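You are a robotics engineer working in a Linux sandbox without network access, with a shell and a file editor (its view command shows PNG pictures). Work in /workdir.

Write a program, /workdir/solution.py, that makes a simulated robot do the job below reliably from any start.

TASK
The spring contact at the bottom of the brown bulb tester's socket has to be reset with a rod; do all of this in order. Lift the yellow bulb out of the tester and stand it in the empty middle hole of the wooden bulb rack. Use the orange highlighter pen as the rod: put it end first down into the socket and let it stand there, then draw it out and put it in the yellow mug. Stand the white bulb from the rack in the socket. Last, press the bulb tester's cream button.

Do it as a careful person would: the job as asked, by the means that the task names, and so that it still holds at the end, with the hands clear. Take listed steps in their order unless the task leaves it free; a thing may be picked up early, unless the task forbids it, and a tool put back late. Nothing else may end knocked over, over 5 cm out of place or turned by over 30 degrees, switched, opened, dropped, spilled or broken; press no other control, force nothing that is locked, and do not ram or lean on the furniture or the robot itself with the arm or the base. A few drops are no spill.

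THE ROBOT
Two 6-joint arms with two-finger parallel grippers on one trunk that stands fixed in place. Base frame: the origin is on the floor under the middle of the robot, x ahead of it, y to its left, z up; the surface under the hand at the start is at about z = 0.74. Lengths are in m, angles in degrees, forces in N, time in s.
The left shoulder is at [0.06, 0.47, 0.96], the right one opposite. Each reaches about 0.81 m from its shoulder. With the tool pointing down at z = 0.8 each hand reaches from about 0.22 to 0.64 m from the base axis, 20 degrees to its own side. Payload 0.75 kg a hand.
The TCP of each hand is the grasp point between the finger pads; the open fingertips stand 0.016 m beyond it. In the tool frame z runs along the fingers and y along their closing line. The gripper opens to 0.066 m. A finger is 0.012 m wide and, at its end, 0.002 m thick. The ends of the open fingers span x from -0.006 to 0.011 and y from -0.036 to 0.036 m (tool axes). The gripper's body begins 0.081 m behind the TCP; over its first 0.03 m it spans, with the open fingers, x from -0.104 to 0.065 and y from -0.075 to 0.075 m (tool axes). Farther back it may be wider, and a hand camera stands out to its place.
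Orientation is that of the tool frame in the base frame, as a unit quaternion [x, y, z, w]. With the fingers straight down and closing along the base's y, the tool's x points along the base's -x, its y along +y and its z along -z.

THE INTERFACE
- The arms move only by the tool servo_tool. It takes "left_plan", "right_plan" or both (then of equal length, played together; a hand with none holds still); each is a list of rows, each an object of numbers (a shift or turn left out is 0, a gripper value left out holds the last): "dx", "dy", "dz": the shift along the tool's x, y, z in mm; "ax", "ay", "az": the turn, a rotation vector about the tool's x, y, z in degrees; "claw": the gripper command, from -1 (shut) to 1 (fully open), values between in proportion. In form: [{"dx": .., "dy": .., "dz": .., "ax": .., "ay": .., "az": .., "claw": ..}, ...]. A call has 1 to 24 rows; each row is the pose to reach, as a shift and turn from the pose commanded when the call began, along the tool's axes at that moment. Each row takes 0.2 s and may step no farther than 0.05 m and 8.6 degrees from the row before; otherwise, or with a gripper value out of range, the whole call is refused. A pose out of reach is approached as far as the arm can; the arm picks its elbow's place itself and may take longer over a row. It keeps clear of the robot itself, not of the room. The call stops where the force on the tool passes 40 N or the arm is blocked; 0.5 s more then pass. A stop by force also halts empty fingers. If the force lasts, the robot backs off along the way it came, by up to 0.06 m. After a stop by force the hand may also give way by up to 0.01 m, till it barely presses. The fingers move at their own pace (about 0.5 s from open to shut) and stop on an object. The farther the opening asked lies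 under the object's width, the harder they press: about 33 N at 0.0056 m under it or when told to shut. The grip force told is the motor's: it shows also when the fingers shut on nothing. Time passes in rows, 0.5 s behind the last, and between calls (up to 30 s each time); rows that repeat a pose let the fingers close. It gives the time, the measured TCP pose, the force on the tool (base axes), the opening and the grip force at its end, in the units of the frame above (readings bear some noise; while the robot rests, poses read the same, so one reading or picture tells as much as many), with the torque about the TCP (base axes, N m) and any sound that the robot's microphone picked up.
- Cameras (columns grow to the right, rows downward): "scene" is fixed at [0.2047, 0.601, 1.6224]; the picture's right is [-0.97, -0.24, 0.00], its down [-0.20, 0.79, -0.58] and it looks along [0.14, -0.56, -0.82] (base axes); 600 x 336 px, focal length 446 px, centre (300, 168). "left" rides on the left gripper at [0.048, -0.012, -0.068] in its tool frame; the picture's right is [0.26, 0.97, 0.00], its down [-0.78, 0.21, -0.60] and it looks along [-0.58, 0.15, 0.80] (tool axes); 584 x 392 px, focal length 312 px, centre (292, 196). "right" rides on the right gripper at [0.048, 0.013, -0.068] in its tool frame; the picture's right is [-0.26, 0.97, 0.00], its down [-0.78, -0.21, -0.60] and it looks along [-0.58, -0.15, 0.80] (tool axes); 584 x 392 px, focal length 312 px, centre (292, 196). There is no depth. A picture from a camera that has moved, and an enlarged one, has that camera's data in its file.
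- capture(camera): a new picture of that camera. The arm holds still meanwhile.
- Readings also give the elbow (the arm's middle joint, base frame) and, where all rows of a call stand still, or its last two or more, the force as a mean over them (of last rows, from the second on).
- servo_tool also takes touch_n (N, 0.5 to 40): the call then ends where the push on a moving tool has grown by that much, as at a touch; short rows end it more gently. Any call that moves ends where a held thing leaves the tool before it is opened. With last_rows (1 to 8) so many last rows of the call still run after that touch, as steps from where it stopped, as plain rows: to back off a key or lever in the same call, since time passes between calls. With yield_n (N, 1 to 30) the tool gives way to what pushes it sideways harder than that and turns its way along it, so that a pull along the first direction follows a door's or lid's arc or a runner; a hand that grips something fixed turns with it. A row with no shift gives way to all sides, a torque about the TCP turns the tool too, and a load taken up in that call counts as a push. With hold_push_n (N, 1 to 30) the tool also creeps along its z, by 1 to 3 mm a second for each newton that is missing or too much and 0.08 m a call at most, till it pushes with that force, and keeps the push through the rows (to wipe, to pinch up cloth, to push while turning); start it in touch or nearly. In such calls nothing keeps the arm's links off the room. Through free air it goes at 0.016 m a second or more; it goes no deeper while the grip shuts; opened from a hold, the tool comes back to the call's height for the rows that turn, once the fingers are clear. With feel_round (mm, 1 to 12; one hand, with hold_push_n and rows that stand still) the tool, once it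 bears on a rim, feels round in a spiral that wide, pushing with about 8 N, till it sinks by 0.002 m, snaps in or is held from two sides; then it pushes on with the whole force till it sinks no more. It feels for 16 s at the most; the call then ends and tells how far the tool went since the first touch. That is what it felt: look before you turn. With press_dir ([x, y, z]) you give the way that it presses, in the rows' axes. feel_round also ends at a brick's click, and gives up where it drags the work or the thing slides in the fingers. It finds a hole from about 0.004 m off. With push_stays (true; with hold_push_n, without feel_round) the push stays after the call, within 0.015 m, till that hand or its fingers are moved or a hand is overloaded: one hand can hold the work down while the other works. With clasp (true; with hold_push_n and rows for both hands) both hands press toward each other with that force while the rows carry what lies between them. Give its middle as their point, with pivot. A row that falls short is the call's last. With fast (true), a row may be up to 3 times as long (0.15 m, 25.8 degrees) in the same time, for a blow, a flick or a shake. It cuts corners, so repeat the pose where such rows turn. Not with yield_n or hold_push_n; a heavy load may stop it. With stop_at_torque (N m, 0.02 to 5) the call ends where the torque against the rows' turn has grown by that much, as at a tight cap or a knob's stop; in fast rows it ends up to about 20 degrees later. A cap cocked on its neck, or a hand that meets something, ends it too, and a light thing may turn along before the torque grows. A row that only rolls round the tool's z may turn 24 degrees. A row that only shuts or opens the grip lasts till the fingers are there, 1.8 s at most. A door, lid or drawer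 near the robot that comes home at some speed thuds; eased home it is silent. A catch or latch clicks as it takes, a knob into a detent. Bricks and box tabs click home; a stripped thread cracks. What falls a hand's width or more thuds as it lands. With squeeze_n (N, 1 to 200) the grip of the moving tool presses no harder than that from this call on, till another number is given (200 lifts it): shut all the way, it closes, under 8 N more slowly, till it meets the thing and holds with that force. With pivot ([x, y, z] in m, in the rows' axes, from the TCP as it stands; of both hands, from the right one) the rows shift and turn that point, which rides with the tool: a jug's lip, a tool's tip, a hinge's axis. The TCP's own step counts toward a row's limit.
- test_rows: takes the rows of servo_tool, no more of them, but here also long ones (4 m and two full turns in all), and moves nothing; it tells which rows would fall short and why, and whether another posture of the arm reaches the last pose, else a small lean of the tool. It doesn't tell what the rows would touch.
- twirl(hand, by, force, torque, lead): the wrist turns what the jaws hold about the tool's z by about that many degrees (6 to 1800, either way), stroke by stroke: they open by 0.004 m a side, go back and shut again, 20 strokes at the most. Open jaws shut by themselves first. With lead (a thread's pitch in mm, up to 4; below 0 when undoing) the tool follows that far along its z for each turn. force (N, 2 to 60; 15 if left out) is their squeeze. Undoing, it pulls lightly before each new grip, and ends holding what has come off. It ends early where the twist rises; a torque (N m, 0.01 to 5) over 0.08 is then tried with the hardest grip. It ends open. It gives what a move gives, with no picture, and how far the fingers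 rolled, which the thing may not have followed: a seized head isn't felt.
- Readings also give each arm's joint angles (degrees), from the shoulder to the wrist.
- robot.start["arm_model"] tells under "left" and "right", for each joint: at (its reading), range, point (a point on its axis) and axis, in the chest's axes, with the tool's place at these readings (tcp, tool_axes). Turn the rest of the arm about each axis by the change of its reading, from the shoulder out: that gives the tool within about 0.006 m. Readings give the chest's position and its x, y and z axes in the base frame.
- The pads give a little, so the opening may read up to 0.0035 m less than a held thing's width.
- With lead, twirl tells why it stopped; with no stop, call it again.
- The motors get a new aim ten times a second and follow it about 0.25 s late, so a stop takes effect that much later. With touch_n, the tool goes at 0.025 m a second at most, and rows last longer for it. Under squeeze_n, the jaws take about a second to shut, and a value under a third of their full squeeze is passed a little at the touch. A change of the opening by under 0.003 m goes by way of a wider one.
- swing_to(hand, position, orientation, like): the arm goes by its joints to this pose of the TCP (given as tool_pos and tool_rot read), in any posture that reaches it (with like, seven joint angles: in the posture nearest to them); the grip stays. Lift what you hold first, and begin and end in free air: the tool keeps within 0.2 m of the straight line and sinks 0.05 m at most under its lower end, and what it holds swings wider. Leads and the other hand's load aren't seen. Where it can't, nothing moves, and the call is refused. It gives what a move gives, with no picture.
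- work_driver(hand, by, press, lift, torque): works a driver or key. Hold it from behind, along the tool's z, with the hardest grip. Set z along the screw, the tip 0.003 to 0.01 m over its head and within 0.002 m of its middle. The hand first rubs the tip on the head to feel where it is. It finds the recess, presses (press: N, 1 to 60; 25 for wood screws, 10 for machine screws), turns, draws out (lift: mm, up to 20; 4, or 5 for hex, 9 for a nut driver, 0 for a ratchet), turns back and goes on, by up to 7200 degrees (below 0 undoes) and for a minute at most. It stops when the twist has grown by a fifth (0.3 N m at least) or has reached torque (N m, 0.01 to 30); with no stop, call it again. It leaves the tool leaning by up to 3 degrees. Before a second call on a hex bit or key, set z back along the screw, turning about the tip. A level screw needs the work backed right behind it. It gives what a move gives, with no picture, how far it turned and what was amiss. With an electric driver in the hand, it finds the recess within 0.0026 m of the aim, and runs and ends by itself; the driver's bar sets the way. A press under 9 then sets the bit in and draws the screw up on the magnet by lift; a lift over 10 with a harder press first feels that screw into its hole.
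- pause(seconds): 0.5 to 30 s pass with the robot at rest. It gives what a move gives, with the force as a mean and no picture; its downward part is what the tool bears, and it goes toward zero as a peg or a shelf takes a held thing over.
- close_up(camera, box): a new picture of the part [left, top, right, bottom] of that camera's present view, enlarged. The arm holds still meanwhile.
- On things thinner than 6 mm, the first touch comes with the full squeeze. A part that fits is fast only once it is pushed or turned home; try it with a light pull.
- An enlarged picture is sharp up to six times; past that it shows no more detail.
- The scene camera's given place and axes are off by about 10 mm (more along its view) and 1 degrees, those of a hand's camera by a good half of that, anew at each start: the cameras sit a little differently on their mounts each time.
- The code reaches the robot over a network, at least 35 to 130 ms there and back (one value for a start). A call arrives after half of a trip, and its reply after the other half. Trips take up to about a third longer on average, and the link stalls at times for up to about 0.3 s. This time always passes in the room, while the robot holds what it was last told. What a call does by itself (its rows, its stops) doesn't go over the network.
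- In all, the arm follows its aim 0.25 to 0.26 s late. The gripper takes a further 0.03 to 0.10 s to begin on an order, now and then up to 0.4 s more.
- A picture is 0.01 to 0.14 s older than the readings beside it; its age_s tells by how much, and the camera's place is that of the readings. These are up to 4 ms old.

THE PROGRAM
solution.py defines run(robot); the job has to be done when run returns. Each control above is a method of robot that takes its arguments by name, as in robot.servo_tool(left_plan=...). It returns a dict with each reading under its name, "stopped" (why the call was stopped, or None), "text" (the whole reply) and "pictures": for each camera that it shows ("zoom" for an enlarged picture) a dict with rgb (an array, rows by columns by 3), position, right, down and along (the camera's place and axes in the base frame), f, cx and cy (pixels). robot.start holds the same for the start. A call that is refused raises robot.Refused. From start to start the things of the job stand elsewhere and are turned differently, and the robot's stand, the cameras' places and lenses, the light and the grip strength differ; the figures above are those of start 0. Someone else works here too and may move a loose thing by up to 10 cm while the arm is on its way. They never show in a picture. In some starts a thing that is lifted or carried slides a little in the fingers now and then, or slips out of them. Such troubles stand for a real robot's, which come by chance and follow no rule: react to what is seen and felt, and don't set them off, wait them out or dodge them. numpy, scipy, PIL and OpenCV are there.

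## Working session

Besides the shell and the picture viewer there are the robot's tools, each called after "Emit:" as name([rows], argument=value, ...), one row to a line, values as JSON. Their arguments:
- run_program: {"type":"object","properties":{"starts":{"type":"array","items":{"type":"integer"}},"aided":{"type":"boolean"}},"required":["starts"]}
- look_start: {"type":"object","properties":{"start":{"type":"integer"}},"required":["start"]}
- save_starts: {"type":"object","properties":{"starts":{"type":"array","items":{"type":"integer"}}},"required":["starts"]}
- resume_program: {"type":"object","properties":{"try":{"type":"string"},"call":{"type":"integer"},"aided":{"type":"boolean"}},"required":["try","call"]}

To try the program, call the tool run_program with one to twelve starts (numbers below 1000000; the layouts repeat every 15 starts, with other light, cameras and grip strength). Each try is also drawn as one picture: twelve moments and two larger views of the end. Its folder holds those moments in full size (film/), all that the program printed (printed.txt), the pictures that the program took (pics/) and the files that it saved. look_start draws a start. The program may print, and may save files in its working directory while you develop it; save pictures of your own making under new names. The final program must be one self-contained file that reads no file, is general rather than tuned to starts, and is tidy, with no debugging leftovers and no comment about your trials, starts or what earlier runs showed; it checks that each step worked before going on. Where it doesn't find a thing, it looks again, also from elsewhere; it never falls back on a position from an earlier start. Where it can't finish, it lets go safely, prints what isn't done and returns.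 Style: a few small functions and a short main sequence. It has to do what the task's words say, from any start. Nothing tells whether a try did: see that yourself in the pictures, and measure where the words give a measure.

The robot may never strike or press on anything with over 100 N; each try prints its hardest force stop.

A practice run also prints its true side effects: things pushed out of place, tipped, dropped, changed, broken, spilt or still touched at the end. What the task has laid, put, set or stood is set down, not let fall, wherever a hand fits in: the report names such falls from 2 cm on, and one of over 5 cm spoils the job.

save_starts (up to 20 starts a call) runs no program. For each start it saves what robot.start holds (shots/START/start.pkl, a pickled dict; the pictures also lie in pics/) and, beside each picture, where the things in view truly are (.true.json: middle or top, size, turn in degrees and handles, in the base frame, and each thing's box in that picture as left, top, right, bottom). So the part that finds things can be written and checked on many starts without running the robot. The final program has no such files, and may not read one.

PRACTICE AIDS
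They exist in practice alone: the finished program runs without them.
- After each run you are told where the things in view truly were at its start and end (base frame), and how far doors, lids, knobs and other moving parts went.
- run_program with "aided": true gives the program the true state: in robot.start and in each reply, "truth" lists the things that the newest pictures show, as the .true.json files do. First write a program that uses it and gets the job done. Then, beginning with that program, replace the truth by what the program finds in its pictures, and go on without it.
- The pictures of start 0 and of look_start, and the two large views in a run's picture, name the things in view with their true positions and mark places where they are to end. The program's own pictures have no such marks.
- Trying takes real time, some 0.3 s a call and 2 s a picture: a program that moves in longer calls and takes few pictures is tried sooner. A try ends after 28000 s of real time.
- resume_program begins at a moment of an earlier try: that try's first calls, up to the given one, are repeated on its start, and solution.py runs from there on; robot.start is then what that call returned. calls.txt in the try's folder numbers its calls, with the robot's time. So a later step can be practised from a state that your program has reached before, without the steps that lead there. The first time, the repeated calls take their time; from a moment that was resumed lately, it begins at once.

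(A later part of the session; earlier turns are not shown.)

Emit:
run_program(starts=[121,122,123,124,125,126,128,129])

```text
start 121: the program ran to its end; ended at 969 s after 486 calls; force stops 0; side effects: none; picture: runs/024_start121/film.png
truly, at the start (base frame, m): yellow light bulb middle [0.68, 0.15, 0.849], turned -90.0 degrees; bulb rack middle cup top [0.5, -0.05, 0.75], turned -90.0 degrees; highlighter middle [0.299, -0.061, 0.748], turned 165.0 degrees; bulb tester socket top [0.68, 0.15, 0.795], turned -90.0 degrees; mug middle [0.285, 0.157, 0.787], turned 98.0 degrees; white light bulb middle [0.5, 0.025, 0.804], turned -90.0 degrees; bulb tester test button middle [0.62, 0.11, 0.793], slid to -0.0 (shut 0.0, open 0.003); blue light bulb middle [0.5, -0.125, 0.804], turned -90.0 degrees; D battery middle [0.485, 0.225, 0.759], turned -90.0 degrees; teal nine volt battery middle [0.485, 0.145, 0.752], turned -90.0 degrees; bulb rack middle [0.5, -0.05, 0.753], turned -90.0 degrees; rechargeable AA battery middle [0.475, 0.295, 0.751], turned -90.0 degrees; AA battery middle [0.52, 0.145, 0.751], turned -90.0 degrees; battery tray middle [0.51, 0.215, 0.75], turned -90.0 degrees; rechargeable AA battery middle [0.498, 0.295, 0.751], turned -90.0 degrees; C battery middle [0.535, 0.225, 0.756], turned -90.0 degrees
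truly, at the end (base frame, m): yellow light bulb middle [0.501, -0.052, 0.804], turned -112.0 degrees; bulb rack middle cup top [0.501, -0.052, 0.75], turned -90.0 degrees; highlighter middle [0.287, 0.138, 0.808], turned -94.0 degrees; bulb tester socket top [0.68, 0.15, 0.795], turned -90.0 degrees; mug middle [0.285, 0.157, 0.787], turned 98.0 degrees; white light bulb middle [0.68, 0.149, 0.849], turned -55.0 degrees; bulb tester test button middle [0.62, 0.11, 0.793], slid to -0.0 (shut 0.0, open 0.003); blue light bulb middle [0.501, -0.127, 0.804], turned -90.0 degrees; bulb rack middle [0.501, -0.052, 0.753], turned -90.0 degrees; teal nine volt battery middle [0.485, 0.145, 0.752], turned -90.0 degrees; video tape middle [0.505, -0.395, 0.777], turned -93.0 degrees; smoke alarm middle [0.3, -0.55, 0.756], turned -90.0 degrees; AA battery middle [0.52, 0.145, 0.751], turned -90.0 degrees; video tape middle [0.505, -0.395, 0.752], turned -88.0 degrees; D battery middle [0.485, 0.225, 0.759], turned -90.0 degrees; AA battery middle [0.542, 0.145, 0.751], turned -90.0 degrees
truly, parts that move: bulb tester test button slides from 0 (shut) to 3 (open) mm: -0 at the start, -0 to 3 on the way, -0 at the end; battery tester test button slides from 0 (shut) to 3 (open) mm: -0 at the start, -0 to -0 on the way, -0 at the end; battery tester plus contact slides from 0 (shut) to 1 (open) mm: -0 at the start, -0 to -0 on the way, -0 at the end; battery tester sliding contact slides from 0 (shut) to 20 (open) mm: 0 at the start, 0 to 0 on the way, 0 at the end; computer tower disc tray slides from 0 (shut) to 140 (open) mm: 0 at the start, 0 to 0 on the way, 0 at the end; tape rewinder lid turns from 0 (shut) to 100 (open) degrees: -0 at the start, -0 to -0 on the way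, -0 at the end; bulk tape eraser erase button slides from 0 (shut) to 3 (open) mm: -0 at the start, -0 to -0 on the way, -0 at the end; battery charger start button slides from 0 (shut) to 3 (open) mm: -0 at the start, -0 to -0 on the way, -0 at the end

start 122: the program ran to its end; ended at 639 s after 334 calls; force stops 0; side effects: none; picture: runs/024_start122/film.png
truly, at the start (base frame, m): yellow light bulb middle [0.68, 0.15, 0.849], turned -90.0 degrees; bulb rack middle cup top [0.5, -0.05, 0.75], turned -90.0 degrees; highlighter middle [0.332, 0.061, 0.748], turned 155.0 degrees; bulb tester socket top [0.68, 0.15, 0.795], turned -90.0 degrees; mug middle [0.298, 0.221, 0.787], turned -56.0 degrees; white light bulb middle [0.5, 0.025, 0.804], turned -90.0 degrees; bulb tester test button middle [0.62, 0.11, 0.793], slid to -0.0 (shut 0.0, open 0.003); blue light bulb middle [0.5, -0.125, 0.804], turned -90.0 degrees; D battery middle [0.485, 0.225, 0.759], turned -90.0 degrees; rechargeable AA battery middle [0.475, 0.295, 0.751], turned -90.0 degrees; battery tester test button middle [0.487, 0.372, 0.771], slid to -0.0 (shut 0.0, open 0.003); rechargeable AA battery middle [0.498, 0.295, 0.751], turned -90.0 degrees; teal nine volt battery middle [0.485, 0.145, 0.752], turned -90.0 degrees; battery tray middle [0.51, 0.215, 0.75], turned -90.0 degrees; C battery middle [0.535, 0.225, 0.756], turned -90.0 degrees; rechargeable AA battery middle [0.521, 0.295, 0.751], turned -90.0 degrees
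truly, at the end (base frame, m): yellow light bulb middle [0.501, -0.049, 0.804], turned -107.0 degrees; bulb rack middle cup top [0.501, -0.049, 0.75], turned -90.0 degrees; highlighter middle [0.288, 0.235, 0.808], turned -126.0 degrees; bulb tester socket top [0.68, 0.15, 0.795], turned -90.0 degrees; mug middle [0.298, 0.221, 0.787], turned -56.0 degrees; white light bulb middle [0.681, 0.149, 0.849], turned -53.0 degrees; bulb tester test button middle [0.62, 0.11, 0.793], slid to -0.0 (shut 0.0, open 0.003); blue light bulb middle [0.502, -0.124, 0.804], turned -90.0 degrees; bulb rack middle [0.501, -0.049, 0.753], turned -90.0 degrees; teal nine volt battery middle [0.485, 0.145, 0.752], turned -90.0 degrees; video tape middle [0.505, -0.395, 0.777], turned -93.0 degrees; AA battery middle [0.52, 0.145, 0.751], turned -90.0 degrees; video tape middle [0.505, -0.395, 0.752], turned -88.0 degrees; D battery middle [0.485, 0.225, 0.759], turned -90.0 degrees; AA battery middle [0.542, 0.145, 0.751], turned -90.0 degrees; battery tray middle [0.51, 0.215, 0.75], turned -90.0 degrees
truly, parts that move: bulb tester test button slides from 0 (shut) to 3 (open) mm: -0 at the start, -0 to 3 on the way, -0 at the end; battery tester test button slides from 0 (shut) to 3 (open) mm: -0 at the start, -0 to -0 on the way, -0 at the end; battery tester plus contact slides from 0 (shut) to 1 (open) mm: -0 at the start, -0 to -0 on the way, -0 at the end; battery tester sliding contact slides from 0 (shut) to 20 (open) mm: 0 at the start, 0 to 0 on the way, 0 at the end; tape rewinder lid turns from 0 (shut) to 100 (open) degrees: -0 at the start, -0 to -0 on the way, -0 at the end; battery charger start button slides from 0 (shut) to 3 (open) mm: -0 at the start, -0 to -0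 on the way, -0 at the end; battery charger lid turns from 0 (shut) to 100 (open) degrees: -0 at the start, -0 to -0 on the way, -0 at the end; computer tower disc tray slides from 0 (shut) to 140 (open) mm: 0 at the start, 0 to 0 on the way, 0 at the end

start 123: the program ran to its end; ended at 635 s after 345 calls; force stops 0; side effects: none; picture: runs/024_start123/film.png
truly, at the start (base frame, m): yellow light bulb middle [0.68, 0.15, 0.849], turned -90.0 degrees; bulb rack middle cup top [0.5, -0.05, 0.75], turned -90.0 degrees; highlighter middle [0.323, -0.084, 0.748], turned -179.0 degrees; bulb tester socket top [0.68, 0.15, 0.795], turned -90.0 degrees; mug middle [0.23, 0.282, 0.787], turned 108.0 degrees; white light bulb middle [0.5, 0.025, 0.804], turned -90.0 degrees; bulb tester test button middle [0.62, 0.11, 0.793], slid to -0.0 (shut 0.0, open 0.003); D battery middle [0.485, 0.225, 0.759], turned -90.0 degrees; rechargeable AA battery middle [0.475, 0.295, 0.751], turned -90.0 degrees; battery tester test button middle [0.487, 0.372, 0.771], slid to -0.0 (shut 0.0, open 0.003); rechargeable AA battery middle [0.498, 0.295, 0.751], turned -90.0 degrees; teal nine volt battery middle [0.485, 0.145, 0.752], turned -90.0 degrees; C battery middle [0.535, 0.225, 0.756], turned -90.0 degrees; battery tray middle [0.51, 0.215, 0.75], turned -90.0 degrees; rechargeable AA battery middle [0.521, 0.295, 0.751], turned -90.0 degrees; blue light bulb middle [0.5, -0.125, 0.804], turned -90.0 degrees
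truly, at the end (base frame, m): yellow light bulb middle [0.501, -0.05, 0.804], turned -119.0 degrees; bulb rack middle cup top [0.501, -0.05, 0.75], turned -90.0 degrees; highlighter middle [0.235, 0.264, 0.808], turned -137.0 degrees; bulb tester socket top [0.68, 0.15, 0.795], turned -90.0 degrees; mug middle [0.23, 0.282, 0.787], turned 108.0 degrees; white light bulb middle [0.68, 0.15, 0.849], turned -53.0 degrees; bulb tester test button middle [0.62, 0.11, 0.793], slid to -0.0 (shut 0.0, open 0.003); blue light bulb middle [0.501, -0.125, 0.804], turned -90.0 degrees; bulb rack middle [0.501, -0.05, 0.753], turned -90.0 degrees; teal nine volt battery middle [0.485, 0.145, 0.752], turned -90.0 degrees; smoke alarm battery door middle [0.301, -0.55, 0.777], turned to -0.0 degrees (shut 0.0, open 100.0); video tape middle [0.505, -0.395, 0.777], turned -93.0 degrees; AA battery middle [0.52, 0.145, 0.751], turned -90.0 degrees; smoke alarm middle [0.3, -0.55, 0.756], turned -90.0 degrees; D battery middle [0.485, 0.225, 0.759], turned -90.0 degrees; video tape middle [0.505, -0.395, 0.752], turned -88.0 degrees
truly, parts that move: bulb tester test button slides from 0 (shut) to 3 (open) mm: -0 at the start, -0 to 3 on the way, -0 at the end; battery tester test button slides from 0 (shut) to 3 (open) mm: -0 at the start, -0 to -0 on the way, -0 at the end; battery tester plus contact slides from 0 (shut) to 1 (open) mm: -0 at the start, -0 to -0 on the way, -0 at the end; battery tester sliding contact slides from 0 (shut) to 20 (open) mm: 0 at the start, 0 to 0 on the way, 0 at the end; tape rewinder lid turns from 0 (shut) to 100 (open) degrees: -0 at the start, -0 to -0 on the way, -0 at the end; battery charger start button slides from 0 (shut) to 3 (open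) mm: -0 at the start, -0 to -0 on the way, -0 at the end; smoke alarm battery door turns from 0 (shut) to 100 (open) degrees: -0 at the start, -0 to -0 on the way, -0 at the end; battery charger lid turns from 0 (shut) to 100 (open) degrees: -0 at the start, -0 to -0 on the way, -0 at the end

start 124: the program ran to its end; ended at 735 s after 397 calls; force stops 0; side effects: none; picture: runs/024_start124/film.png
truly, at the start (base frame, m): yellow light bulb middle [0.68, 0.15, 0.849], turned -90.0 degrees; bulb rack middle cup top [0.5, -0.05, 0.75], turned -90.0 degrees; highlighter middle [0.32, 0.016, 0.748], turned -4.0 degrees; bulb tester socket top [0.68, 0.15, 0.795], turned -90.0 degrees; mug middle [0.354, 0.229, 0.787], turned -158.0 degrees; white light bulb middle [0.5, 0.025, 0.804], turned -90.0 degrees; bulb tester test button middle [0.62, 0.11, 0.793], slid to -0.0 (shut 0.0, open 0.003); blue light bulb middle [0.5, -0.125, 0.804], turned -90.0 degrees; bulb rack middle [0.5, -0.05, 0.753], turned -90.0 degrees; teal nine volt battery middle [0.485, 0.145, 0.752], turned -90.0 degrees; tape rewinder lid middle [0.654, -0.09, 0.811], turned to -0.0 degrees (shut 0.0, open 100.0); AA battery middle [0.52, 0.145, 0.751], turned -90.0 degrees; AA battery middle [0.542, 0.145, 0.751], turned -90.0 degrees; tape rewinder middle [0.655, -0.09, 0.774], turned -90.0 degrees; D battery middle [0.485, 0.225, 0.759], turned -90.0 degrees; battery tray middle [0.51, 0.215, 0.75], turned -90.0 degrees
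truly, at the end (base frame, m): yellow light bulb middle [0.505, -0.055, 0.804], turned -112.0 degrees; bulb rack middle cup top [0.505, -0.055, 0.75], turned -86.0 degrees; highlighter middle [0.372, 0.235, 0.808], turned -160.0 degrees; bulb tester socket top [0.68, 0.15, 0.795], turned -90.0 degrees; mug middle [0.354, 0.229, 0.787], turned -158.0 degrees; white light bulb middle [0.681, 0.149, 0.849], turned -36.0 degrees; bulb tester test button middle [0.62, 0.11, 0.793], slid to -0.0 (shut 0.0, open 0.003); blue light bulb middle [0.511, -0.13, 0.804], turned -86.0 degrees; teal nine volt battery middle [0.485, 0.145, 0.752], turned -90.0 degrees; bulb rack middle [0.505, -0.055, 0.753], turned -86.0 degrees; video tape middle [0.505, -0.395, 0.777], turned -93.0 degrees; AA battery middle [0.52, 0.145, 0.751], turned -90.0 degrees; D battery middle [0.485, 0.225, 0.759], turned -90.0 degrees; video tape middle [0.505, -0.395, 0.752], turned -88.0 degrees; AA battery middle [0.542, 0.145, 0.751], turned -90.0 degrees; battery tray middle [0.51, 0.215, 0.75], turned -90.0 degrees
truly, parts that move: bulb tester test button slides from 0 (shut) to 3 (open) mm: -0 at the start, -0 to 3 on the way, -0 at the end; tape rewinder lid turns from 0 (shut) to 100 (open) degrees: -0 at the start, -0 to -0 on the way, -0 at the end; battery tester test button slides from 0 (shut) to 3 (open) mm: -0 at the start, -0 to -0 on the way, -0 at the end; battery tester plus contact slides from 0 (shut) to 1 (open) mm: -0 at the start, -0 to -0 on the way, -0 at the end; battery tester sliding contact slides from 0 (shut) to 20 (open) mm: 0 at the start, 0 to 0 on the way, 0 at the end; battery charger start button slides from 0 (shut) to 3 (open) mm: -0 at the start, -0 to -0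 on the way, -0 at the end; battery charger lid turns from 0 (shut) to 100 (open) degrees: -0 at the start, -0 to -0 on the way, -0 at the end; computer tower disc tray slides from 0 (shut) to 140 (open) mm: 0 at the start, 0 to 0 on the way, 0 at the end

start 125: the program ran to its end; ended at 644 s after 347 calls; force stops 0; side effects: none; picture: runs/024_start125/film.png
truly, at the start (base frame, m): yellow light bulb middle [0.68, 0.2, 0.849], turned -90.0 degrees; bulb rack middle cup top [0.5, 0.0, 0.75], turned -90.0 degrees; highlighter middle [0.306, 0.024, 0.748], turned -142.0 degrees; bulb tester socket top [0.68, 0.2, 0.795], turned -90.0 degrees; mug middle [0.312, 0.22, 0.787], turned 95.0 degrees; white light bulb middle [0.5, 0.075, 0.804], turned -90.0 degrees; bulb tester test button middle [0.62, 0.16, 0.793], slid to -0.0 (shut 0.0, open 0.003); blue light bulb middle [0.5, -0.075, 0.804], turned -90.0 degrees; D battery middle [0.485, 0.275, 0.759], turned -90.0 degrees; bulb rack middle [0.5, 0.0, 0.753], turned -90.0 degrees; rechargeable AA battery middle [0.475, 0.345, 0.751], turned -90.0 degrees; teal nine volt battery middle [0.485, 0.195, 0.752], turned -90.0 degrees; rechargeable AA battery middle [0.498, 0.345, 0.751], turned -90.0 degrees; battery tester test button middle [0.487, 0.422, 0.771], slid to -0.0 (shut 0.0, open 0.003); battery tray middle [0.51, 0.265, 0.75], turned -90.0 degrees; C battery middle [0.535, 0.275, 0.756], turned -90.0 degrees
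truly, at the end (base frame, m): yellow light bulb middle [0.501, -0.001, 0.804], turned -119.0 degrees; bulb rack middle cup top [0.501, -0.001, 0.75], turned -90.0 degrees; highlighter middle [0.313, 0.202, 0.808], turned 120.0 degrees; bulb tester socket top [0.68, 0.2, 0.795], turned -90.0 degrees; mug middle [0.312, 0.22, 0.787], turned 95.0 degrees; white light bulb middle [0.68, 0.199, 0.849], turned -24.0 degrees; bulb tester test button middle [0.62, 0.16, 0.793], slid to -0.0 (shut 0.0, open 0.003); blue light bulb middle [0.501, -0.076, 0.804], turned -90.0 degrees; bulb rack middle [0.501, -0.001, 0.753], turned -90.0 degrees; video tape middle [0.505, -0.345, 0.777], turned -93.0 degrees; teal nine volt battery middle [0.485, 0.195, 0.752], turned -90.0 degrees; video tape middle [0.505, -0.345, 0.752], turned -88.0 degrees; label roll middle [0.49, -0.485, 0.754], turned -90.0 degrees; AA battery middle [0.52, 0.195, 0.751], turned -90.0 degrees; bulk tape eraser erase button middle [0.572, -0.385, 0.778], slid to -0.0 (shut 0.0, open 0.003); AA battery middle [0.542, 0.195, 0.751], turned -90.0 degrees
truly, parts that move: bulb tester test button slides from 0 (shut) to 3 (open) mm: -0 at the start, -0 to 3 on the way, -0 at the end; battery tester test button slides from 0 (shut) to 3 (open) mm: -0 at the start, -0 to -0 on the way, -0 at the end; battery tester plus contact slides from 0 (shut) to 1 (open) mm: -0 at the start, -0 to -0 on the way, -0 at the end; battery tester sliding contact slides from 0 (shut) to 20 (open) mm: 0 at the start, 0 to 0 on the way, 0 at the end; tape rewinder lid turns from 0 (shut) to 100 (open) degrees: -0 at the start, -0 to -0 on the way, -0 at the end; smoke alarm battery door turns from 0 (shut) to 100 (open) degrees: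 -0 at the start, -0 to -0 on the way, -0 at the end; smoke alarm test button slides from 0 (shut) to 3 (open) mm: -0 at the start, -0 to -0 on the way, -0 at the end; bulk tape eraser erase button slides from 0 (shut) to 3 (open) mm: -0 at the start, -0 to -0 on the way, -0 at the end

start 126: the program ran to its end; ended at 723 s after 375 calls; force stops 0; side effects: none; picture: runs/024_start126/film.png
truly, at the start (base frame, m): yellow light bulb middle [0.68, 0.2, 0.849], turned -90.0 degrees; bulb rack middle cup top [0.5, 0.0, 0.75], turned -90.0 degrees; highlighter middle [0.324, 0.099, 0.748], turned -31.0 degrees; bulb tester socket top [0.68, 0.2, 0.795], turned -90.0 degrees; mug middle [0.268, 0.239, 0.787], turned -129.0 degrees; white light bulb middle [0.5, 0.075, 0.804], turned -90.0 degrees; bulb tester test button middle [0.62, 0.16, 0.793], slid to -0.0 (shut 0.0, open 0.003); blue light bulb middle [0.5, -0.075, 0.804], turned -90.0 degrees; battery tester test button middle [0.487, 0.422, 0.771], slid to -0.0 (shut 0.0, open 0.003); battery tester plus contact middle [0.543, 0.417, 0.78], slid to -0.0 (shut 0.0, open 0.001); rechargeable AA battery middle [0.475, 0.345, 0.751], turned -90.0 degrees; D battery middle [0.485, 0.275, 0.759], turned -90.0 degrees; rechargeable AA battery middle [0.498, 0.345, 0.751], turned -90.0 degrees; rechargeable AA battery middle [0.521, 0.345, 0.751], turned -90.0 degrees; battery tester sliding contact middle [0.543, 0.488, 0.783], slid to 0.0 (shut 0.0, open 0.02); battery tester middle [0.515, 0.45, 0.758], turned -90.0 degrees
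truly, at the end (base frame, m): yellow light bulb middle [0.501, 0.002, 0.804], turned -117.0 degrees; bulb rack middle cup top [0.501, 0.002, 0.75], turned -90.0 degrees; highlighter middle [0.282, 0.254, 0.808], turned 26.0 degrees; bulb tester socket top [0.68, 0.2, 0.795], turned -90.0 degrees; mug middle [0.268, 0.239, 0.787], turned -129.0 degrees; white light bulb middle [0.679, 0.199, 0.849], turned -33.0 degrees; bulb tester test button middle [0.62, 0.16, 0.793], slid to -0.0 (shut 0.0, open 0.003); blue light bulb middle [0.501, -0.074, 0.804], turned -90.0 degrees; bulb rack middle [0.501, 0.002, 0.753], turned -90.0 degrees; video tape middle [0.505, -0.345, 0.777], turned -93.0 degrees; teal nine volt battery middle [0.485, 0.195, 0.752], turned -90.0 degrees; video tape middle [0.505, -0.345, 0.752], turned -88.0 degrees; label roll middle [0.49, -0.485, 0.754], turned -90.0 degrees; AA battery middle [0.52, 0.195, 0.751], turned -90.0 degrees; bulk tape eraser erase button middle [0.572, -0.385, 0.778], slid to -0.0 (shut 0.0, open 0.003); AA battery middle [0.542, 0.195, 0.751], turned -90.0 degrees
truly, parts that move: bulb tester test button slides from 0 (shut) to 3 (open) mm: -0 at the start, -0 to 3 on the way, -0 at the end; battery tester test button slides from 0 (shut) to 3 (open) mm: -0 at the start, -0 to -0 on the way, -0 at the end; battery tester plus contact slides from 0 (shut) to 1 (open) mm: -0 at the start, -0 to -0 on the way, -0 at the end; battery tester sliding contact slides from 0 (shut) to 20 (open) mm: 0 at the start, 0 to 0 on the way, 0 at the end; tape rewinder lid turns from 0 (shut) to 100 (open) degrees: -0 at the start, -0 to -0 on the way, -0 at the end; battery charger start button slides from 0 (shut) to 3 (open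) mm: -0 at the start, -0 to -0 on the way, -0 at the end; smoke alarm battery door turns from 0 (shut) to 100 (open) degrees: -0 at the start, -0 to -0 on the way, -0 at the end; bulk tape eraser erase button slides from 0 (shut) to 3 (open) mm: -0 at the start, -0 to -0 on the way, -0 at the end

start 128: the program ran to its end; ended at 675 s after 367 calls; force stops 0; side effects: none; picture: runs/024_start128/film.png
truly, at the start (base frame, m): yellow light bulb middle [0.68, 0.15, 0.849], turned -90.0 degrees; bulb rack middle cup top [0.5, -0.05, 0.75], turned -90.0 degrees; highlighter middle [0.227, 0.054, 0.748], turned -72.0 degrees; bulb tester socket top [0.68, 0.15, 0.795], turned -90.0 degrees; mug middle [0.336, 0.215, 0.787], turned 40.0 degrees; white light bulb middle [0.5, 0.025, 0.804], turned -90.0 degrees; bulb tester test button middle [0.62, 0.11, 0.793], slid to -0.0 (shut 0.0, open 0.003); blue light bulb middle [0.5, -0.125, 0.804], turned -90.0 degrees; bulb rack middle [0.5, -0.05, 0.753], turned -90.0 degrees; tape rewinder lid middle [0.654, -0.09, 0.811], turned to -0.0 degrees (shut 0.0, open 100.0); teal nine volt battery middle [0.485, 0.145, 0.752], turned -90.0 degrees; D battery middle [0.485, 0.225, 0.759], turned -90.0 degrees; AA battery middle [0.52, 0.145, 0.751], turned -90.0 degrees; tape rewinder middle [0.655, -0.09, 0.774], turned -90.0 degrees; AA battery middle [0.542, 0.145, 0.751], turned -90.0 degrees; rechargeable AA battery middle [0.475, 0.295, 0.751], turned -90.0 degrees
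truly, at the end (base frame, m): yellow light bulb middle [0.501, -0.052, 0.804], turned -123.0 degrees; bulb rack middle cup top [0.501, -0.052, 0.75], turned -90.0 degrees; highlighter middle [0.322, 0.203, 0.808], turned 40.0 degrees; bulb tester socket top [0.68, 0.15, 0.795], turned -90.0 degrees; mug middle [0.336, 0.215, 0.787], turned 40.0 degrees; white light bulb middle [0.681, 0.149, 0.849], turned -48.0 degrees; bulb tester test button middle [0.62, 0.11, 0.793], slid to -0.0 (shut 0.0, open 0.003); blue light bulb middle [0.501, -0.127, 0.804], turned -90.0 degrees; bulb rack middle [0.501, -0.052, 0.753], turned -90.0 degrees; teal nine volt battery middle [0.485, 0.145, 0.752], turned -90.0 degrees; video tape middle [0.505, -0.395, 0.777], turned -93.0 degrees; AA battery middle [0.52, 0.145, 0.751], turned -90.0 degrees; video tape middle [0.505, -0.395, 0.752], turned -88.0 degrees; D battery middle [0.485, 0.225, 0.759], turned -90.0 degrees; AA battery middle [0.542, 0.145, 0.751], turned -90.0 degrees; battery tray middle [0.51, 0.215, 0.75], turned -90.0 degrees
truly, parts that move: bulb tester test button slides from 0 (shut) to 3 (open) mm: -0 at the start, -0 to 3 on the way, -0 at the end; tape rewinder lid turns from 0 (shut) to 100 (open) degrees: -0 at the start, -0 to -0 on the way, -0 at the end; battery tester test button slides from 0 (shut) to 3 (open) mm: -0 at the start, -0 to -0 on the way, -0 at the end; battery tester plus contact slides from 0 (shut) to 1 (open) mm: -0 at the start, -0 to -0 on the way, -0 at the end; battery tester sliding contact slides from 0 (shut) to 20 (open) mm: 0 at the start, 0 to 0 on the way, 0 at the end; bulk tape eraser erase button slides from 0 (shut) to 3 (open) mm: -0 at the start, -0 to -0 on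 the way, -0 at the end; battery charger start button slides from 0 (shut) to 3 (open) mm: -0 at the start, -0 to -0 on the way, -0 at the end; battery charger lid turns from 0 (shut) to 100 (open) degrees: -0 at the start, -0 to -0 on the way, -0 at the end

start 129: the program ran to its end; ended at 738 s after 383 calls; force stops 0; side effects: none; picture: runs/024_start129/film.png
truly, at the start (base frame, m): yellow light bulb middle [0.68, 0.15, 0.849], turned -90.0 degrees; bulb rack middle cup top [0.5, -0.05, 0.75], turned -90.0 degrees; highlighter middle [0.284, 0.067, 0.748], turned -180.0 degrees; bulb tester socket top [0.68, 0.15, 0.795], turned -90.0 degrees; mug middle [0.331, 0.19, 0.787], turned 92.0 degrees; white light bulb middle [0.5, 0.025, 0.804], turned -90.0 degrees; bulb tester test button middle [0.62, 0.11, 0.793], slid to -0.0 (shut 0.0, open 0.003); blue light bulb middle [0.5, -0.125, 0.804], turned -90.0 degrees; bulb rack middle [0.5, -0.05, 0.753], turned -90.0 degrees; D battery middle [0.485, 0.225, 0.759], turned -90.0 degrees; tape rewinder lid middle [0.654, -0.09, 0.811], turned to -0.0 degrees (shut 0.0, open 100.0); teal nine volt battery middle [0.485, 0.145, 0.752], turned -90.0 degrees; rechargeable AA battery middle [0.475, 0.295, 0.751], turned -90.0 degrees; battery tray middle [0.51, 0.215, 0.75], turned -90.0 degrees; AA battery middle [0.52, 0.145, 0.751], turned -90.0 degrees; tape rewinder middle [0.655, -0.09, 0.774], turned -90.0 degrees
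truly, at the end (base frame, m): yellow light bulb middle [0.501, -0.051, 0.804], turned -119.0 degrees; bulb rack middle cup top [0.501, -0.051, 0.75], turned -90.0 degrees; highlighter middle [0.33, 0.171, 0.808], turned -104.0 degrees; bulb tester socket top [0.68, 0.15, 0.795], turned -90.0 degrees; mug middle [0.331, 0.19, 0.787], turned 92.0 degrees; white light bulb middle [0.679, 0.15, 0.849], turned -34.0 degrees; bulb tester test button middle [0.62, 0.11, 0.793], slid to -0.0 (shut 0.0, open 0.003); blue light bulb middle [0.502, -0.126, 0.804], turned -90.0 degrees; teal nine volt battery middle [0.485, 0.145, 0.752], turned -90.0 degrees; smoke alarm battery door middle [0.301, -0.55, 0.777], turned to -0.0 degrees (shut 0.0, open 100.0); bulb rack middle [0.501, -0.051, 0.753], turned -90.0 degrees; video tape middle [0.505, -0.395, 0.777], turned -93.0 degrees; smoke alarm middle [0.3, -0.55, 0.756], turned -90.0 degrees; AA battery middle [0.52, 0.145, 0.751], turned -90.0 degrees; video tape middle [0.505, -0.395, 0.752], turned -88.0 degrees; D battery middle [0.485, 0.225, 0.759], turned -90.0 degrees
truly, parts that move: bulb tester test button slides from 0 (shut) to 3 (open) mm: -0 at the start, -0 to 3 on the way, -0 at the end; tape rewinder lid turns from 0 (shut) to 100 (open) degrees: -0 at the start, -0 to -0 on the way, -0 at the end; battery tester test button slides from 0 (shut) to 3 (open) mm: -0 at the start, -0 to -0 on the way, -0 at the end; battery tester plus contact slides from 0 (shut) to 1 (open) mm: -0 at the start, -0 to -0 on the way, -0 at the end; battery tester sliding contact slides from 0 (shut) to 20 (open) mm: 0 at the start, 0 to 0 on the way, 0 at the end; computer tower disc tray slides from 0 (shut) to 140 (open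) mm: 0 at the start, 0 to 0 on the way, 0 at the end; battery charger start button slides from 0 (shut) to 3 (open) mm: -0 at the start, -0 to -0 on the way, -0 at the end; smoke alarm battery door turns from 0 (shut) to 100 (open) degrees: -0 at the start, -0 to -0 on the way, -0 at the end
```

```bash
cd /workdir; python3 dev/ev.py 024 | cut -c1-190 | head -230
```

```text
121 cal0.87/0.4 |68y11.2 t w6 w28 w5 w-16 w-16 ok |140h10.7 low146h0.11 RELAY146rig |160h14.7 t RELAY174rig |194h5.0 t LOST208 |223h5.1 t LOST240 low255h0.09 low255h0.11 w-23 NOTIN |264h8.2 
122 cal0.81/0.3 |77y10.1 t w8 w30 w7 w-14 w-17 ok |149h4.8 t w27 w2 w-23 w-23 ok |204h3.7 t w10 w29 w6 ok |252w3.3 t w13 w27 w5 w-23 w-24 ok p2.5
123 cal0.84/0.6 |73y10.1 t w17 w30 w8 w-16 w-17 ok |153h6.6 t w28 w5 w-23 w-23 ok |208h3.9 t w8 w29 w4 ok |259w3.3 t w12 w22 w5 low311w0.32 w-23 w-24 ok p2.5
124 cal0.66/0.3 |71y9.4 t w13 w33 low111y0.32 w10 w-3 w-9 low139y0.29 w-7 w-16 w-16 ok |169h8.2 t RELAY184lef |205h3.9 t w24 w2 w-20 w-23 ok |267h3.7 t w14 w26 w8 ok |316w3.3 t low335w0.31 w
125 cal0.73/0.3 |75y8.7 t w13 w30 w6 w-16 w-16 ok |148h5.4 low157h0.03 |168h5.3 t w23 w4 w-23 w-23 ok |221h3.5 t w14 w27 w5 ok |268w3.0 t w11 w22 w3 w-22 w-24 ok p2.5
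126 cal0.82/0.2 |77y7.6 t w7 w29 w6 w-15 w-17 ok |149h7.7 t RELAY163lef |183h3.7 t w27 w5 w-22 w-22 ok |239h3.4 t w13 w29 w6 ok |291w2.9 t w14 w27 w3 w-23 w-24 ok p2.5
128 cal0.94/0.2 |73y10.1 t w10 low105y0.31 w41 w4 low123y0.31 w-15 w-17 ok |144h4.9 t LOST158 |173h4.8 t w27 w3 w-23 w-23 ok |229h3.8 t w13 w35 w6 ok |283w3.4 t low303w0.31 w14 w33 w2 w-23 w
129 cal0.85/0.5 |68y11.1 t w8 w32 w7 w-13 w-17 ok |151h11.1 t RELAY165lef |186h4.6 t w18 w1 w-23 w-23 ok |248h4.0 t w14 w27 w3 ok |301w3.6 t w14 w26 w5 w-23 w-24 ok p2.5
```

```bash
cd /workdir; python3 dev/ev.py 024 | head -1; cat lg; ./lg 024_start121 135 330 "carry|width" | cut -c1-200
```

```text
121 cal0.87/0.4 |68y11.2 t w6 w28 w5 w-16 w-16 ok |140h10.7 low146h0.11 RELAY146rig |160h14.7 t RELAY174rig |194h5.0 t LOST208 |223h5.1 t LOST240 low255h0.09 low255h0.11 w-23 NOTIN |264h8.2 t RELAY278rig |299h5.1 t w25 w4 w-22 w-23 ok |351h4.0 t w9 w29 w4 ok |403w3.5 t w13 w22 w4 w-23 w-23 ok p2.5
#!/bin/bash
# lg RUN FROM TO [exclude-regex]
awk -v a=$2 -v b=$3 '{n=substr($1,2)+0} n>=a && n<=b' /workdir/runs/$1/log.txt | grep -Ev "${4:-TEXT}" | sed -E 's/ +/ /g; s/\[ /[/g; s/ \]/]/g; s/from guess//; s/highlighter/pen/g; s/\.0,/,/g; s/\.0\]/]/g; s/([0-9]\.[0-9]{3})[0-9]/\1/g' | cut -c1-150
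[140] find pen [0.306 -0.058 0.748]  [7.4 -2.3 0.] dz 2.0 0.47 None
[140] find pen [0.306 -0.058 0.748]  [7.2 -2.1 0.] dz 3.5 0.72 None
[140] GRIP pen 10.728 90.0 -0.271 [-58. 72. 38. -14. 60. -38.]
[146] spot pen 1 [20.3 23.8 -20.6] 7.7 0.11
[146] RELAY right 1.284 0 [-0.163 0.039 -0.985] False
[160] find pen [0.272 -0.109 0.748]  [5.8 -0.6 0.] dz 1.0 0.45 None
[160] find pen [0.272 -0.11 0.748]  [5.7 -0.7 0.] dz 2.7 0.71 None
[160] GRIP pen 14.747 90.0 -0.409 [-61. 74. 36. -21. 54. -40.]
[166] spot pen 1 [-0.6 0.7 4.] 0.6 0.65
[169] spot pen 1 [0.3 -0.3 -0.2] 0.2 0.66
[173] take [3.3 -2.4 6.7] 14.7 25.1
[174] RELAY right 1.009 0 [0.026 -0.002 -0.999] True
[174] LAY 0.0 [0.247 -0.070 0.748] [0.013 0.002 -0.999]
[194] find pen [0.299 -0.034 0.748]  [2.9 2.1 0.] dz 3.5 0.71 None
[194] find pen [0.295 -0.037 0.748]  [-0.3 -0.5 0.] dz -25.5 0.47 None
[194] GRIP pen 5.003 84.0 -0.104 [-58. 63. 56. -8. 56. -83.]
[200] spot pen 1 [1.2 -1. 2.6] 0.3 0.69
[203] spot pen 1 [0.1 -0.3 0.5] 0.7 0.68
[207] take [1.9 1.6 8.4] 14.7 25.4
[208] STOPPED stopped in row 13 (left hand): the held thing left the tool; the commanded pose is now the measured one
[223] find pen [0.303 -0.035 0.748]  [2.3 1.8 0.] dz 3.3 0.7 None
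[223] find pen [0.300 -0.037 0.748]  [-0.9 -0.8 0.] dz -25.5 0.47 None
[223] GRIP pen 5.194 90.0 -0.104 [-60. 63. 55. -1. 56. -89.]
[229] spot pen 1 [1.2 -1.2 2.2] 0.2 0.66
[232] spot pen 1 [-0.3 0.1 0.6] 0.7 0.67
[237] take [3.1 1.4 8.3] 14.5 25.3
[240] STOPPED stopped in row 8 (left hand): the held thing left the tool; the commanded pose is now the measured one
[252] spot socket 1 [-6.2 -3.1 5.8] 0.0 0.79
[255] spot socket 1 [-4.3 -5.4 4.5] 0.0 0.82
[255] spot pen 2 [-29. -13.7 7.7] 3.0 0.09
[255] spot pen 2 [17.8 -39.7 21.6] 37.5 0.11
[255] watch [0. 0. -23.] 0.0 False None 66.0
[255] RESTS pen socket False False
[264] find pen [0.324 -0.025 0.748]  [2.6 2.7 0.] dz 3.3 0.69 None
[264] find pen [0.325 -0.024 0.748]  [3. 3.1 0.] dz 4.6 0.42 None
[264] GRIP pen 8.267 90.0 -0.132 [-57. 61. 59. 0. 52. -95.]
[270] spot pen 1 [-1.6 -0.6 4.] 0.0 0.68
[273] spot pen 1 [-0.2 -0. -0.3] 0.3 0.65
[277] take [3. -2.3 8.5] 14.7 25.3
[278] RELAY right 1.390 0 [-0.168 -0.028 -0.985] True
[278] LAY 0.0 [0.311 -0.04 0.748] [-0.179 0.004 -0.983]
[299] find pen [0.251 -0.040 0.748]  [-4.4 -0.6 0.] dz 2.8 0.7 None
[299] find pen [0.255 -0.041 0.748]  [-0.5 -1.1 0.] dz -25.2 0.42 None
[299] GRIP pen 5.190 90.0 -0.103 [-64. 64. 53. -2. 57. -63.]
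[305] spot pen 1 [3.8 0. -2.3] 0.7 0.54
[308] spot pen 1 [-3.7 -0.2 4.7] 0.7 0.71
[312] take [3.6 2. 6.8] 15.6 24.4
[321] spot socket 1 [-5. -5. 4.4] 0.0 0.82
[324] spot socket 1 [-6.4 -3.8 5.1] 0.0 0.74
[324] spot pen 2 [0.2 0.1 -2.9] 1.7 0.54
[324] watch [1.2 0.8 24.7] 1.458 True None 15.6
[328] spot socket 1 [-5.6 -3.1 4.9] 0.0 0.67
```

View /workdir/runs/024_start121/film.png

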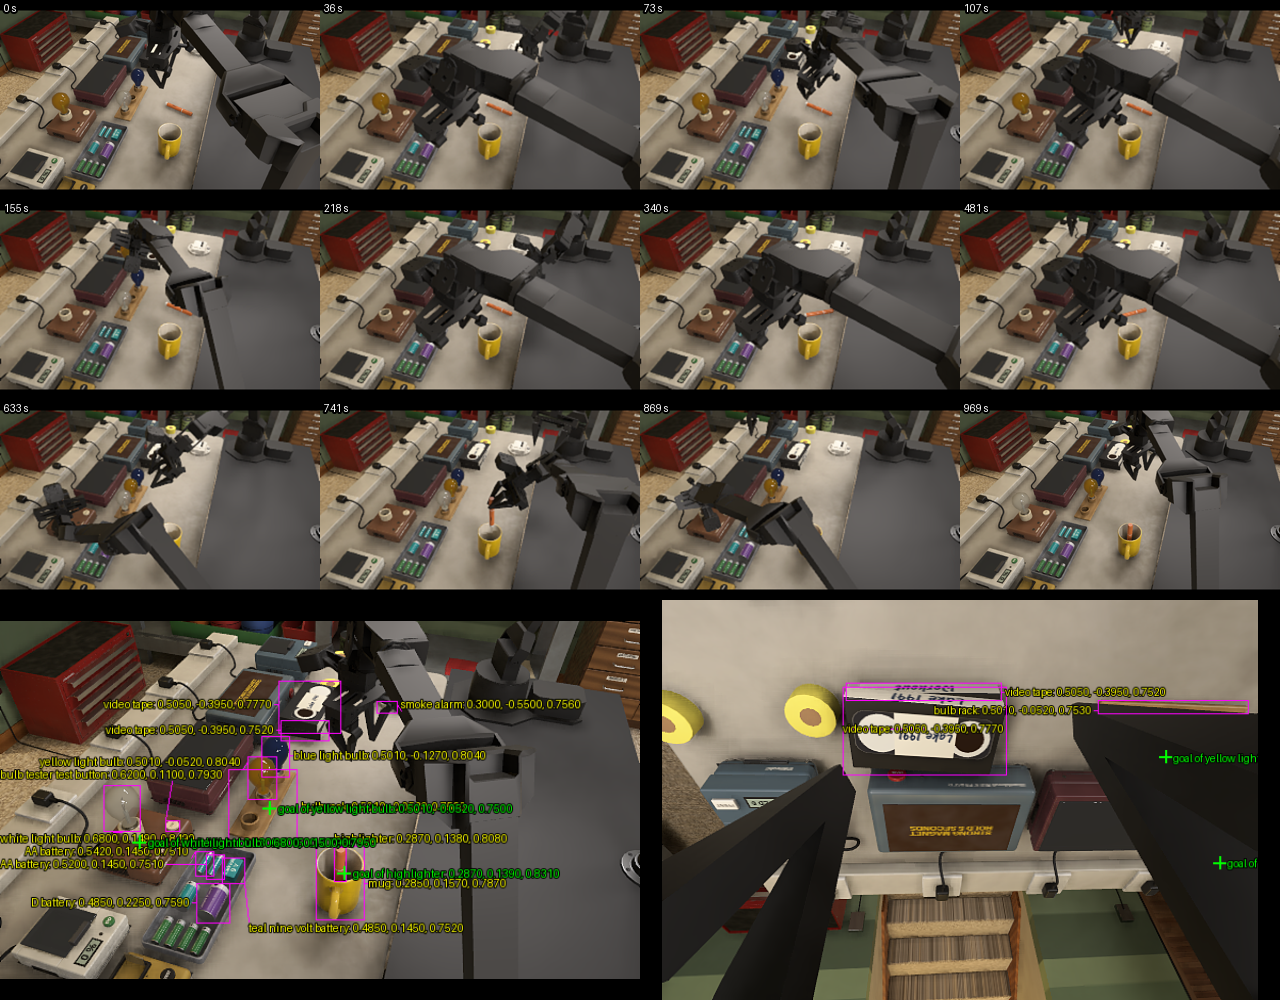

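```bash
cd /workdir; ./lg 024_start121 204 212 "xxx"; ./lg 024_start121 233 243 "xxx"; ./lg 024_start128 150 160 "xxx"; sed -n '205,210p;236,242p' runs/024_start121/calls.txt | cut -c1-200; grep -l "left the tool" runs/0*/log.txt | while read f; do echo $f; grep -B3 "left the tool" $f | grep -E "take|left the" | cut -c1-90; done | tail -70
```

```text
[205] width 0.02
[207] width 0.014
[207] take [1.9 1.6 8.4] 14.7 25.4
[208] width 0.0
[208] STOPPED stopped in row 13 (left hand): the held thing left the tool; the commanded pose is now the measured one
[209] carry [0.3 -1.2 0.9]
[210] width 0.040
[235] width 0.019
[237] width 0.014
[237] take [3.1 1.4 8.3] 14.5 25.3
[238] carry [-0.8 -0. -1.4]
[240] width 0.0
[240] STOPPED stopped in row 8 (left hand): the held thing left the tool; the commanded pose is now the measured one
[243] carry [-437.7 -222.4 -55.2]
[150] spot pen 1 [-0.3 2.3 -2.8] 0.2 0.67
[153] spot pen 1 [0. 0.2 -0.] 0.1 0.69
[155] width 0.019
[157] width 0.015
[157] take [3.8 -1.5 9.4] 15.5 33.5
[158] width 0.0
[158] STOPPED stopped in row 11 (left hand): the held thing left the tool; the commanded pose is now the measured one
[159] carry [-0.9 0.9 -2.4]
[160] width 0.040
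205 377.2 s servo_tool
206 378.6 s servo_tool
207 379.6 s servo_tool
208 383.3 s servo_tool
209 385.1 s servo_tool
210 386.1 s servo_tool
236 437.0 s servo_tool
237 438.0 s servo_tool
238 441.3 s servo_tool
239 442.7 s servo_tool
240 444.9 s servo_tool
241 447.1 s servo_tool
242 452.6 s servo_tool
runs/008_start1/log.txt
[112] STOPPED stopped in row 9 (left hand): the held thing left the tool; the commanded po
[112] TEXT stopped in row 9 (left hand): the held thing left the tool; the commanded pose 
runs/008_start3/log.txt
[112] STOPPED stopped in row 4 (left hand): the held thing left the tool; the commanded po
[112] TEXT stopped in row 4 (left hand): the held thing left the tool; the commanded pose 
runs/013_start1/log.txt
[188] STOPPED stopped in row 10 (left hand): the held thing left the tool; the commanded p
runs/014_start1/log.txt
[70] STOPPED stopped in row 1 (left hand): the held thing left the tool; the commanded pos
runs/016_start13/log.txt
[154] STOPPED stopped in row 5 (left hand): the held thing left the tool; the commanded po
runs/017_start102/log.txt
[107] STOPPED stopped in row 3 (left hand): the held thing left the tool; the commanded po
runs/017_start105/log.txt
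[95] STOPPED stopped in row 8 (left hand): the held thing left the tool; the commanded pos
runs/017_start106/log.txt
[157] STOPPED stopped in row 22 (left hand): the held thing left the tool; the commanded p
runs/020_start104/log.txt
[195] STOPPED stopped in row 10 (left hand): the held thing left the tool; the commanded p
runs/023_start120/log.txt
[193] STOPPED stopped in row 14 (left hand): the held thing left the tool; the commanded p
runs/024_start121/log.txt
[207] take [1.9 1.6 8.4] 14.7 25.4
[208] STOPPED stopped in row 13 (left hand): the held thing left the tool; the commanded p
[237] take [3.1 1.4 8.3] 14.5 25.3
[240] STOPPED stopped in row 8 (left hand): the held thing left the tool; the commanded po
runs/024_start128/log.txt
[157] take [ 3.8 -1.5  9.4] 15.5 33.5
[158] STOPPED stopped in row 11 (left hand): the held thing left the tool; the commanded p
```

```bash
cd /workdir; ./lg 024_start124 70 170 "TEXT|width"
```

```text
[71] find mug [0.362 0.236 0.835]  [20.9 47.3 0.] dz 2.5 0.51 None
[71] GRIP yellow bulb 9.441 36.0 -0.152 [-26. 67. 34. -9. 44. -151.]
[78] spot yellow bulb 1 [0. -2.5 0.9] 1.2 0.59
[81] spot yellow bulb 1 [1.2 -0.4 -2.] 1.2 0.51
[85] take [6.9 -1.9 -12.7] 52.0 33.0
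[86] carry [-0.6 0.1 -2.1]
[89] spot socket 1 [-2.7 -4.4 3.2] 0.0 0.75
[92] spot socket 1 [-3.6 -2.7 2.] 0.0 0.74
[92] spot yellow bulb 2 [-2.6 0.7 2.] 3.8 0.37
[92] watch [1.8 -0.7 12.8] 2.314 True None 52.0
[96] carry [0.8 1.5 2.5]
[99] spot rack's middle hole 1 [0.2 0.4 0.1] 0.0 0.66
[103] spot rack's middle hole 1 [0.4 -0.9 0.9] 0.0 0.66
[103] spot yellow bulb 2 [-2. 1. 2.2] 2.5 0.41
[103] watch [1.8 0.8 32.8] 2.526 True None 52.0
[104] carry [-0.1 0.2 1.8]
[107] spot rack's middle hole 1 [0.9 -0.9 0.8] 0.0 0.56
[111] spot rack's middle hole 1 [1.6 0.7 -0.4] 0.0 0.51
[111] spot yellow bulb 2 [1.4 -0.8 4.1] 0.3 0.32
[111] watch [1.2 -0.2 9.9] 0.373 True None 52.0
[113] carry [0.6 -0.6 -0.7]
[114] carry [1. -1.6 6.7]
[117] spot rack's middle hole 1 [1.1 0. -0.3] 0.0 0.48
[121] spot rack's middle hole 1 [1.4 -1.6 1.1] 0.0 0.54
[121] spot yellow bulb 2 [-1.9 0.6 -0.7] 1.0 0.37
[121] watch [0.2 -0.1 -3.1] 1.296 True None 52.0
[122] carry [-0. 0.1 -0.]
[123] carry [0.1 -0.3 1.]
[124] carry [2.6 -2.7 9.7]
[127] spot rack's middle hole 1 [10.2 -4.3 -2.4] 0.0 0.52
[131] spot rack's middle hole 1 [4.2 -2.2 -0.8] 0.0 0.46
[131] spot yellow bulb 2 [-3. 2.4 0.6] 0.6 0.38
[131] watch [0.2 0.2 -8.7] 1.373 True None 52.0
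[132] carry [3.3 -2. 9.7]
[135] spot rack's middle hole 1 [11.5 0.1 -4.3] 0.0 0.45
[139] spot rack's middle hole 1 [12. -6.1 -2.1] 0.0 0.53
[139] spot yellow bulb 2 [-3.5 2.5 2.4] 2.6 0.29
[139] watch [3.3 0.9 -6.8] 3.401 True None 52.0
[140] carry [3.9 -0.9 6.3]
[143] spot rack's middle hole 1 [12.3 -7.1 -2.] 0.0 0.46
[147] spot rack's middle hole 1 [7.7 -5.8 -0.6] 0.0 0.46
[147] spot yellow bulb 2 [-0.7 0.1 -3.6] 2.9 0.41
[147] watch [-0.6 0.3 -16.2] 2.292 True None 52.0
[156] spot rack's middle hole 1 [7.8 -5.6 -0.6] 0.0 0.46
[160] spot rack's middle hole 1 [11.6 -6.5 -2.1] 0.0 0.47
[160] spot yellow bulb 2 [-0.3 -0.7 -0.1] 1.0 0.48
[160] watch [0.5 0.5 -16.1] 1.035 True None 66.0
[160] RESTS yellow bulb rack's middle hole True True
[169] find pen [0.311 0.015 0.748]  [-6.3 0.5 0.] dz 1.4 0.68 None
[169] find pen [0.315 0.015 0.748]  [-2.9 0.7 0.] dz -20.2 0.4 None
[169] GRIP pen 8.211 90.0 -0.136 [-55. 60. 61. -5. 52. -48.]
```

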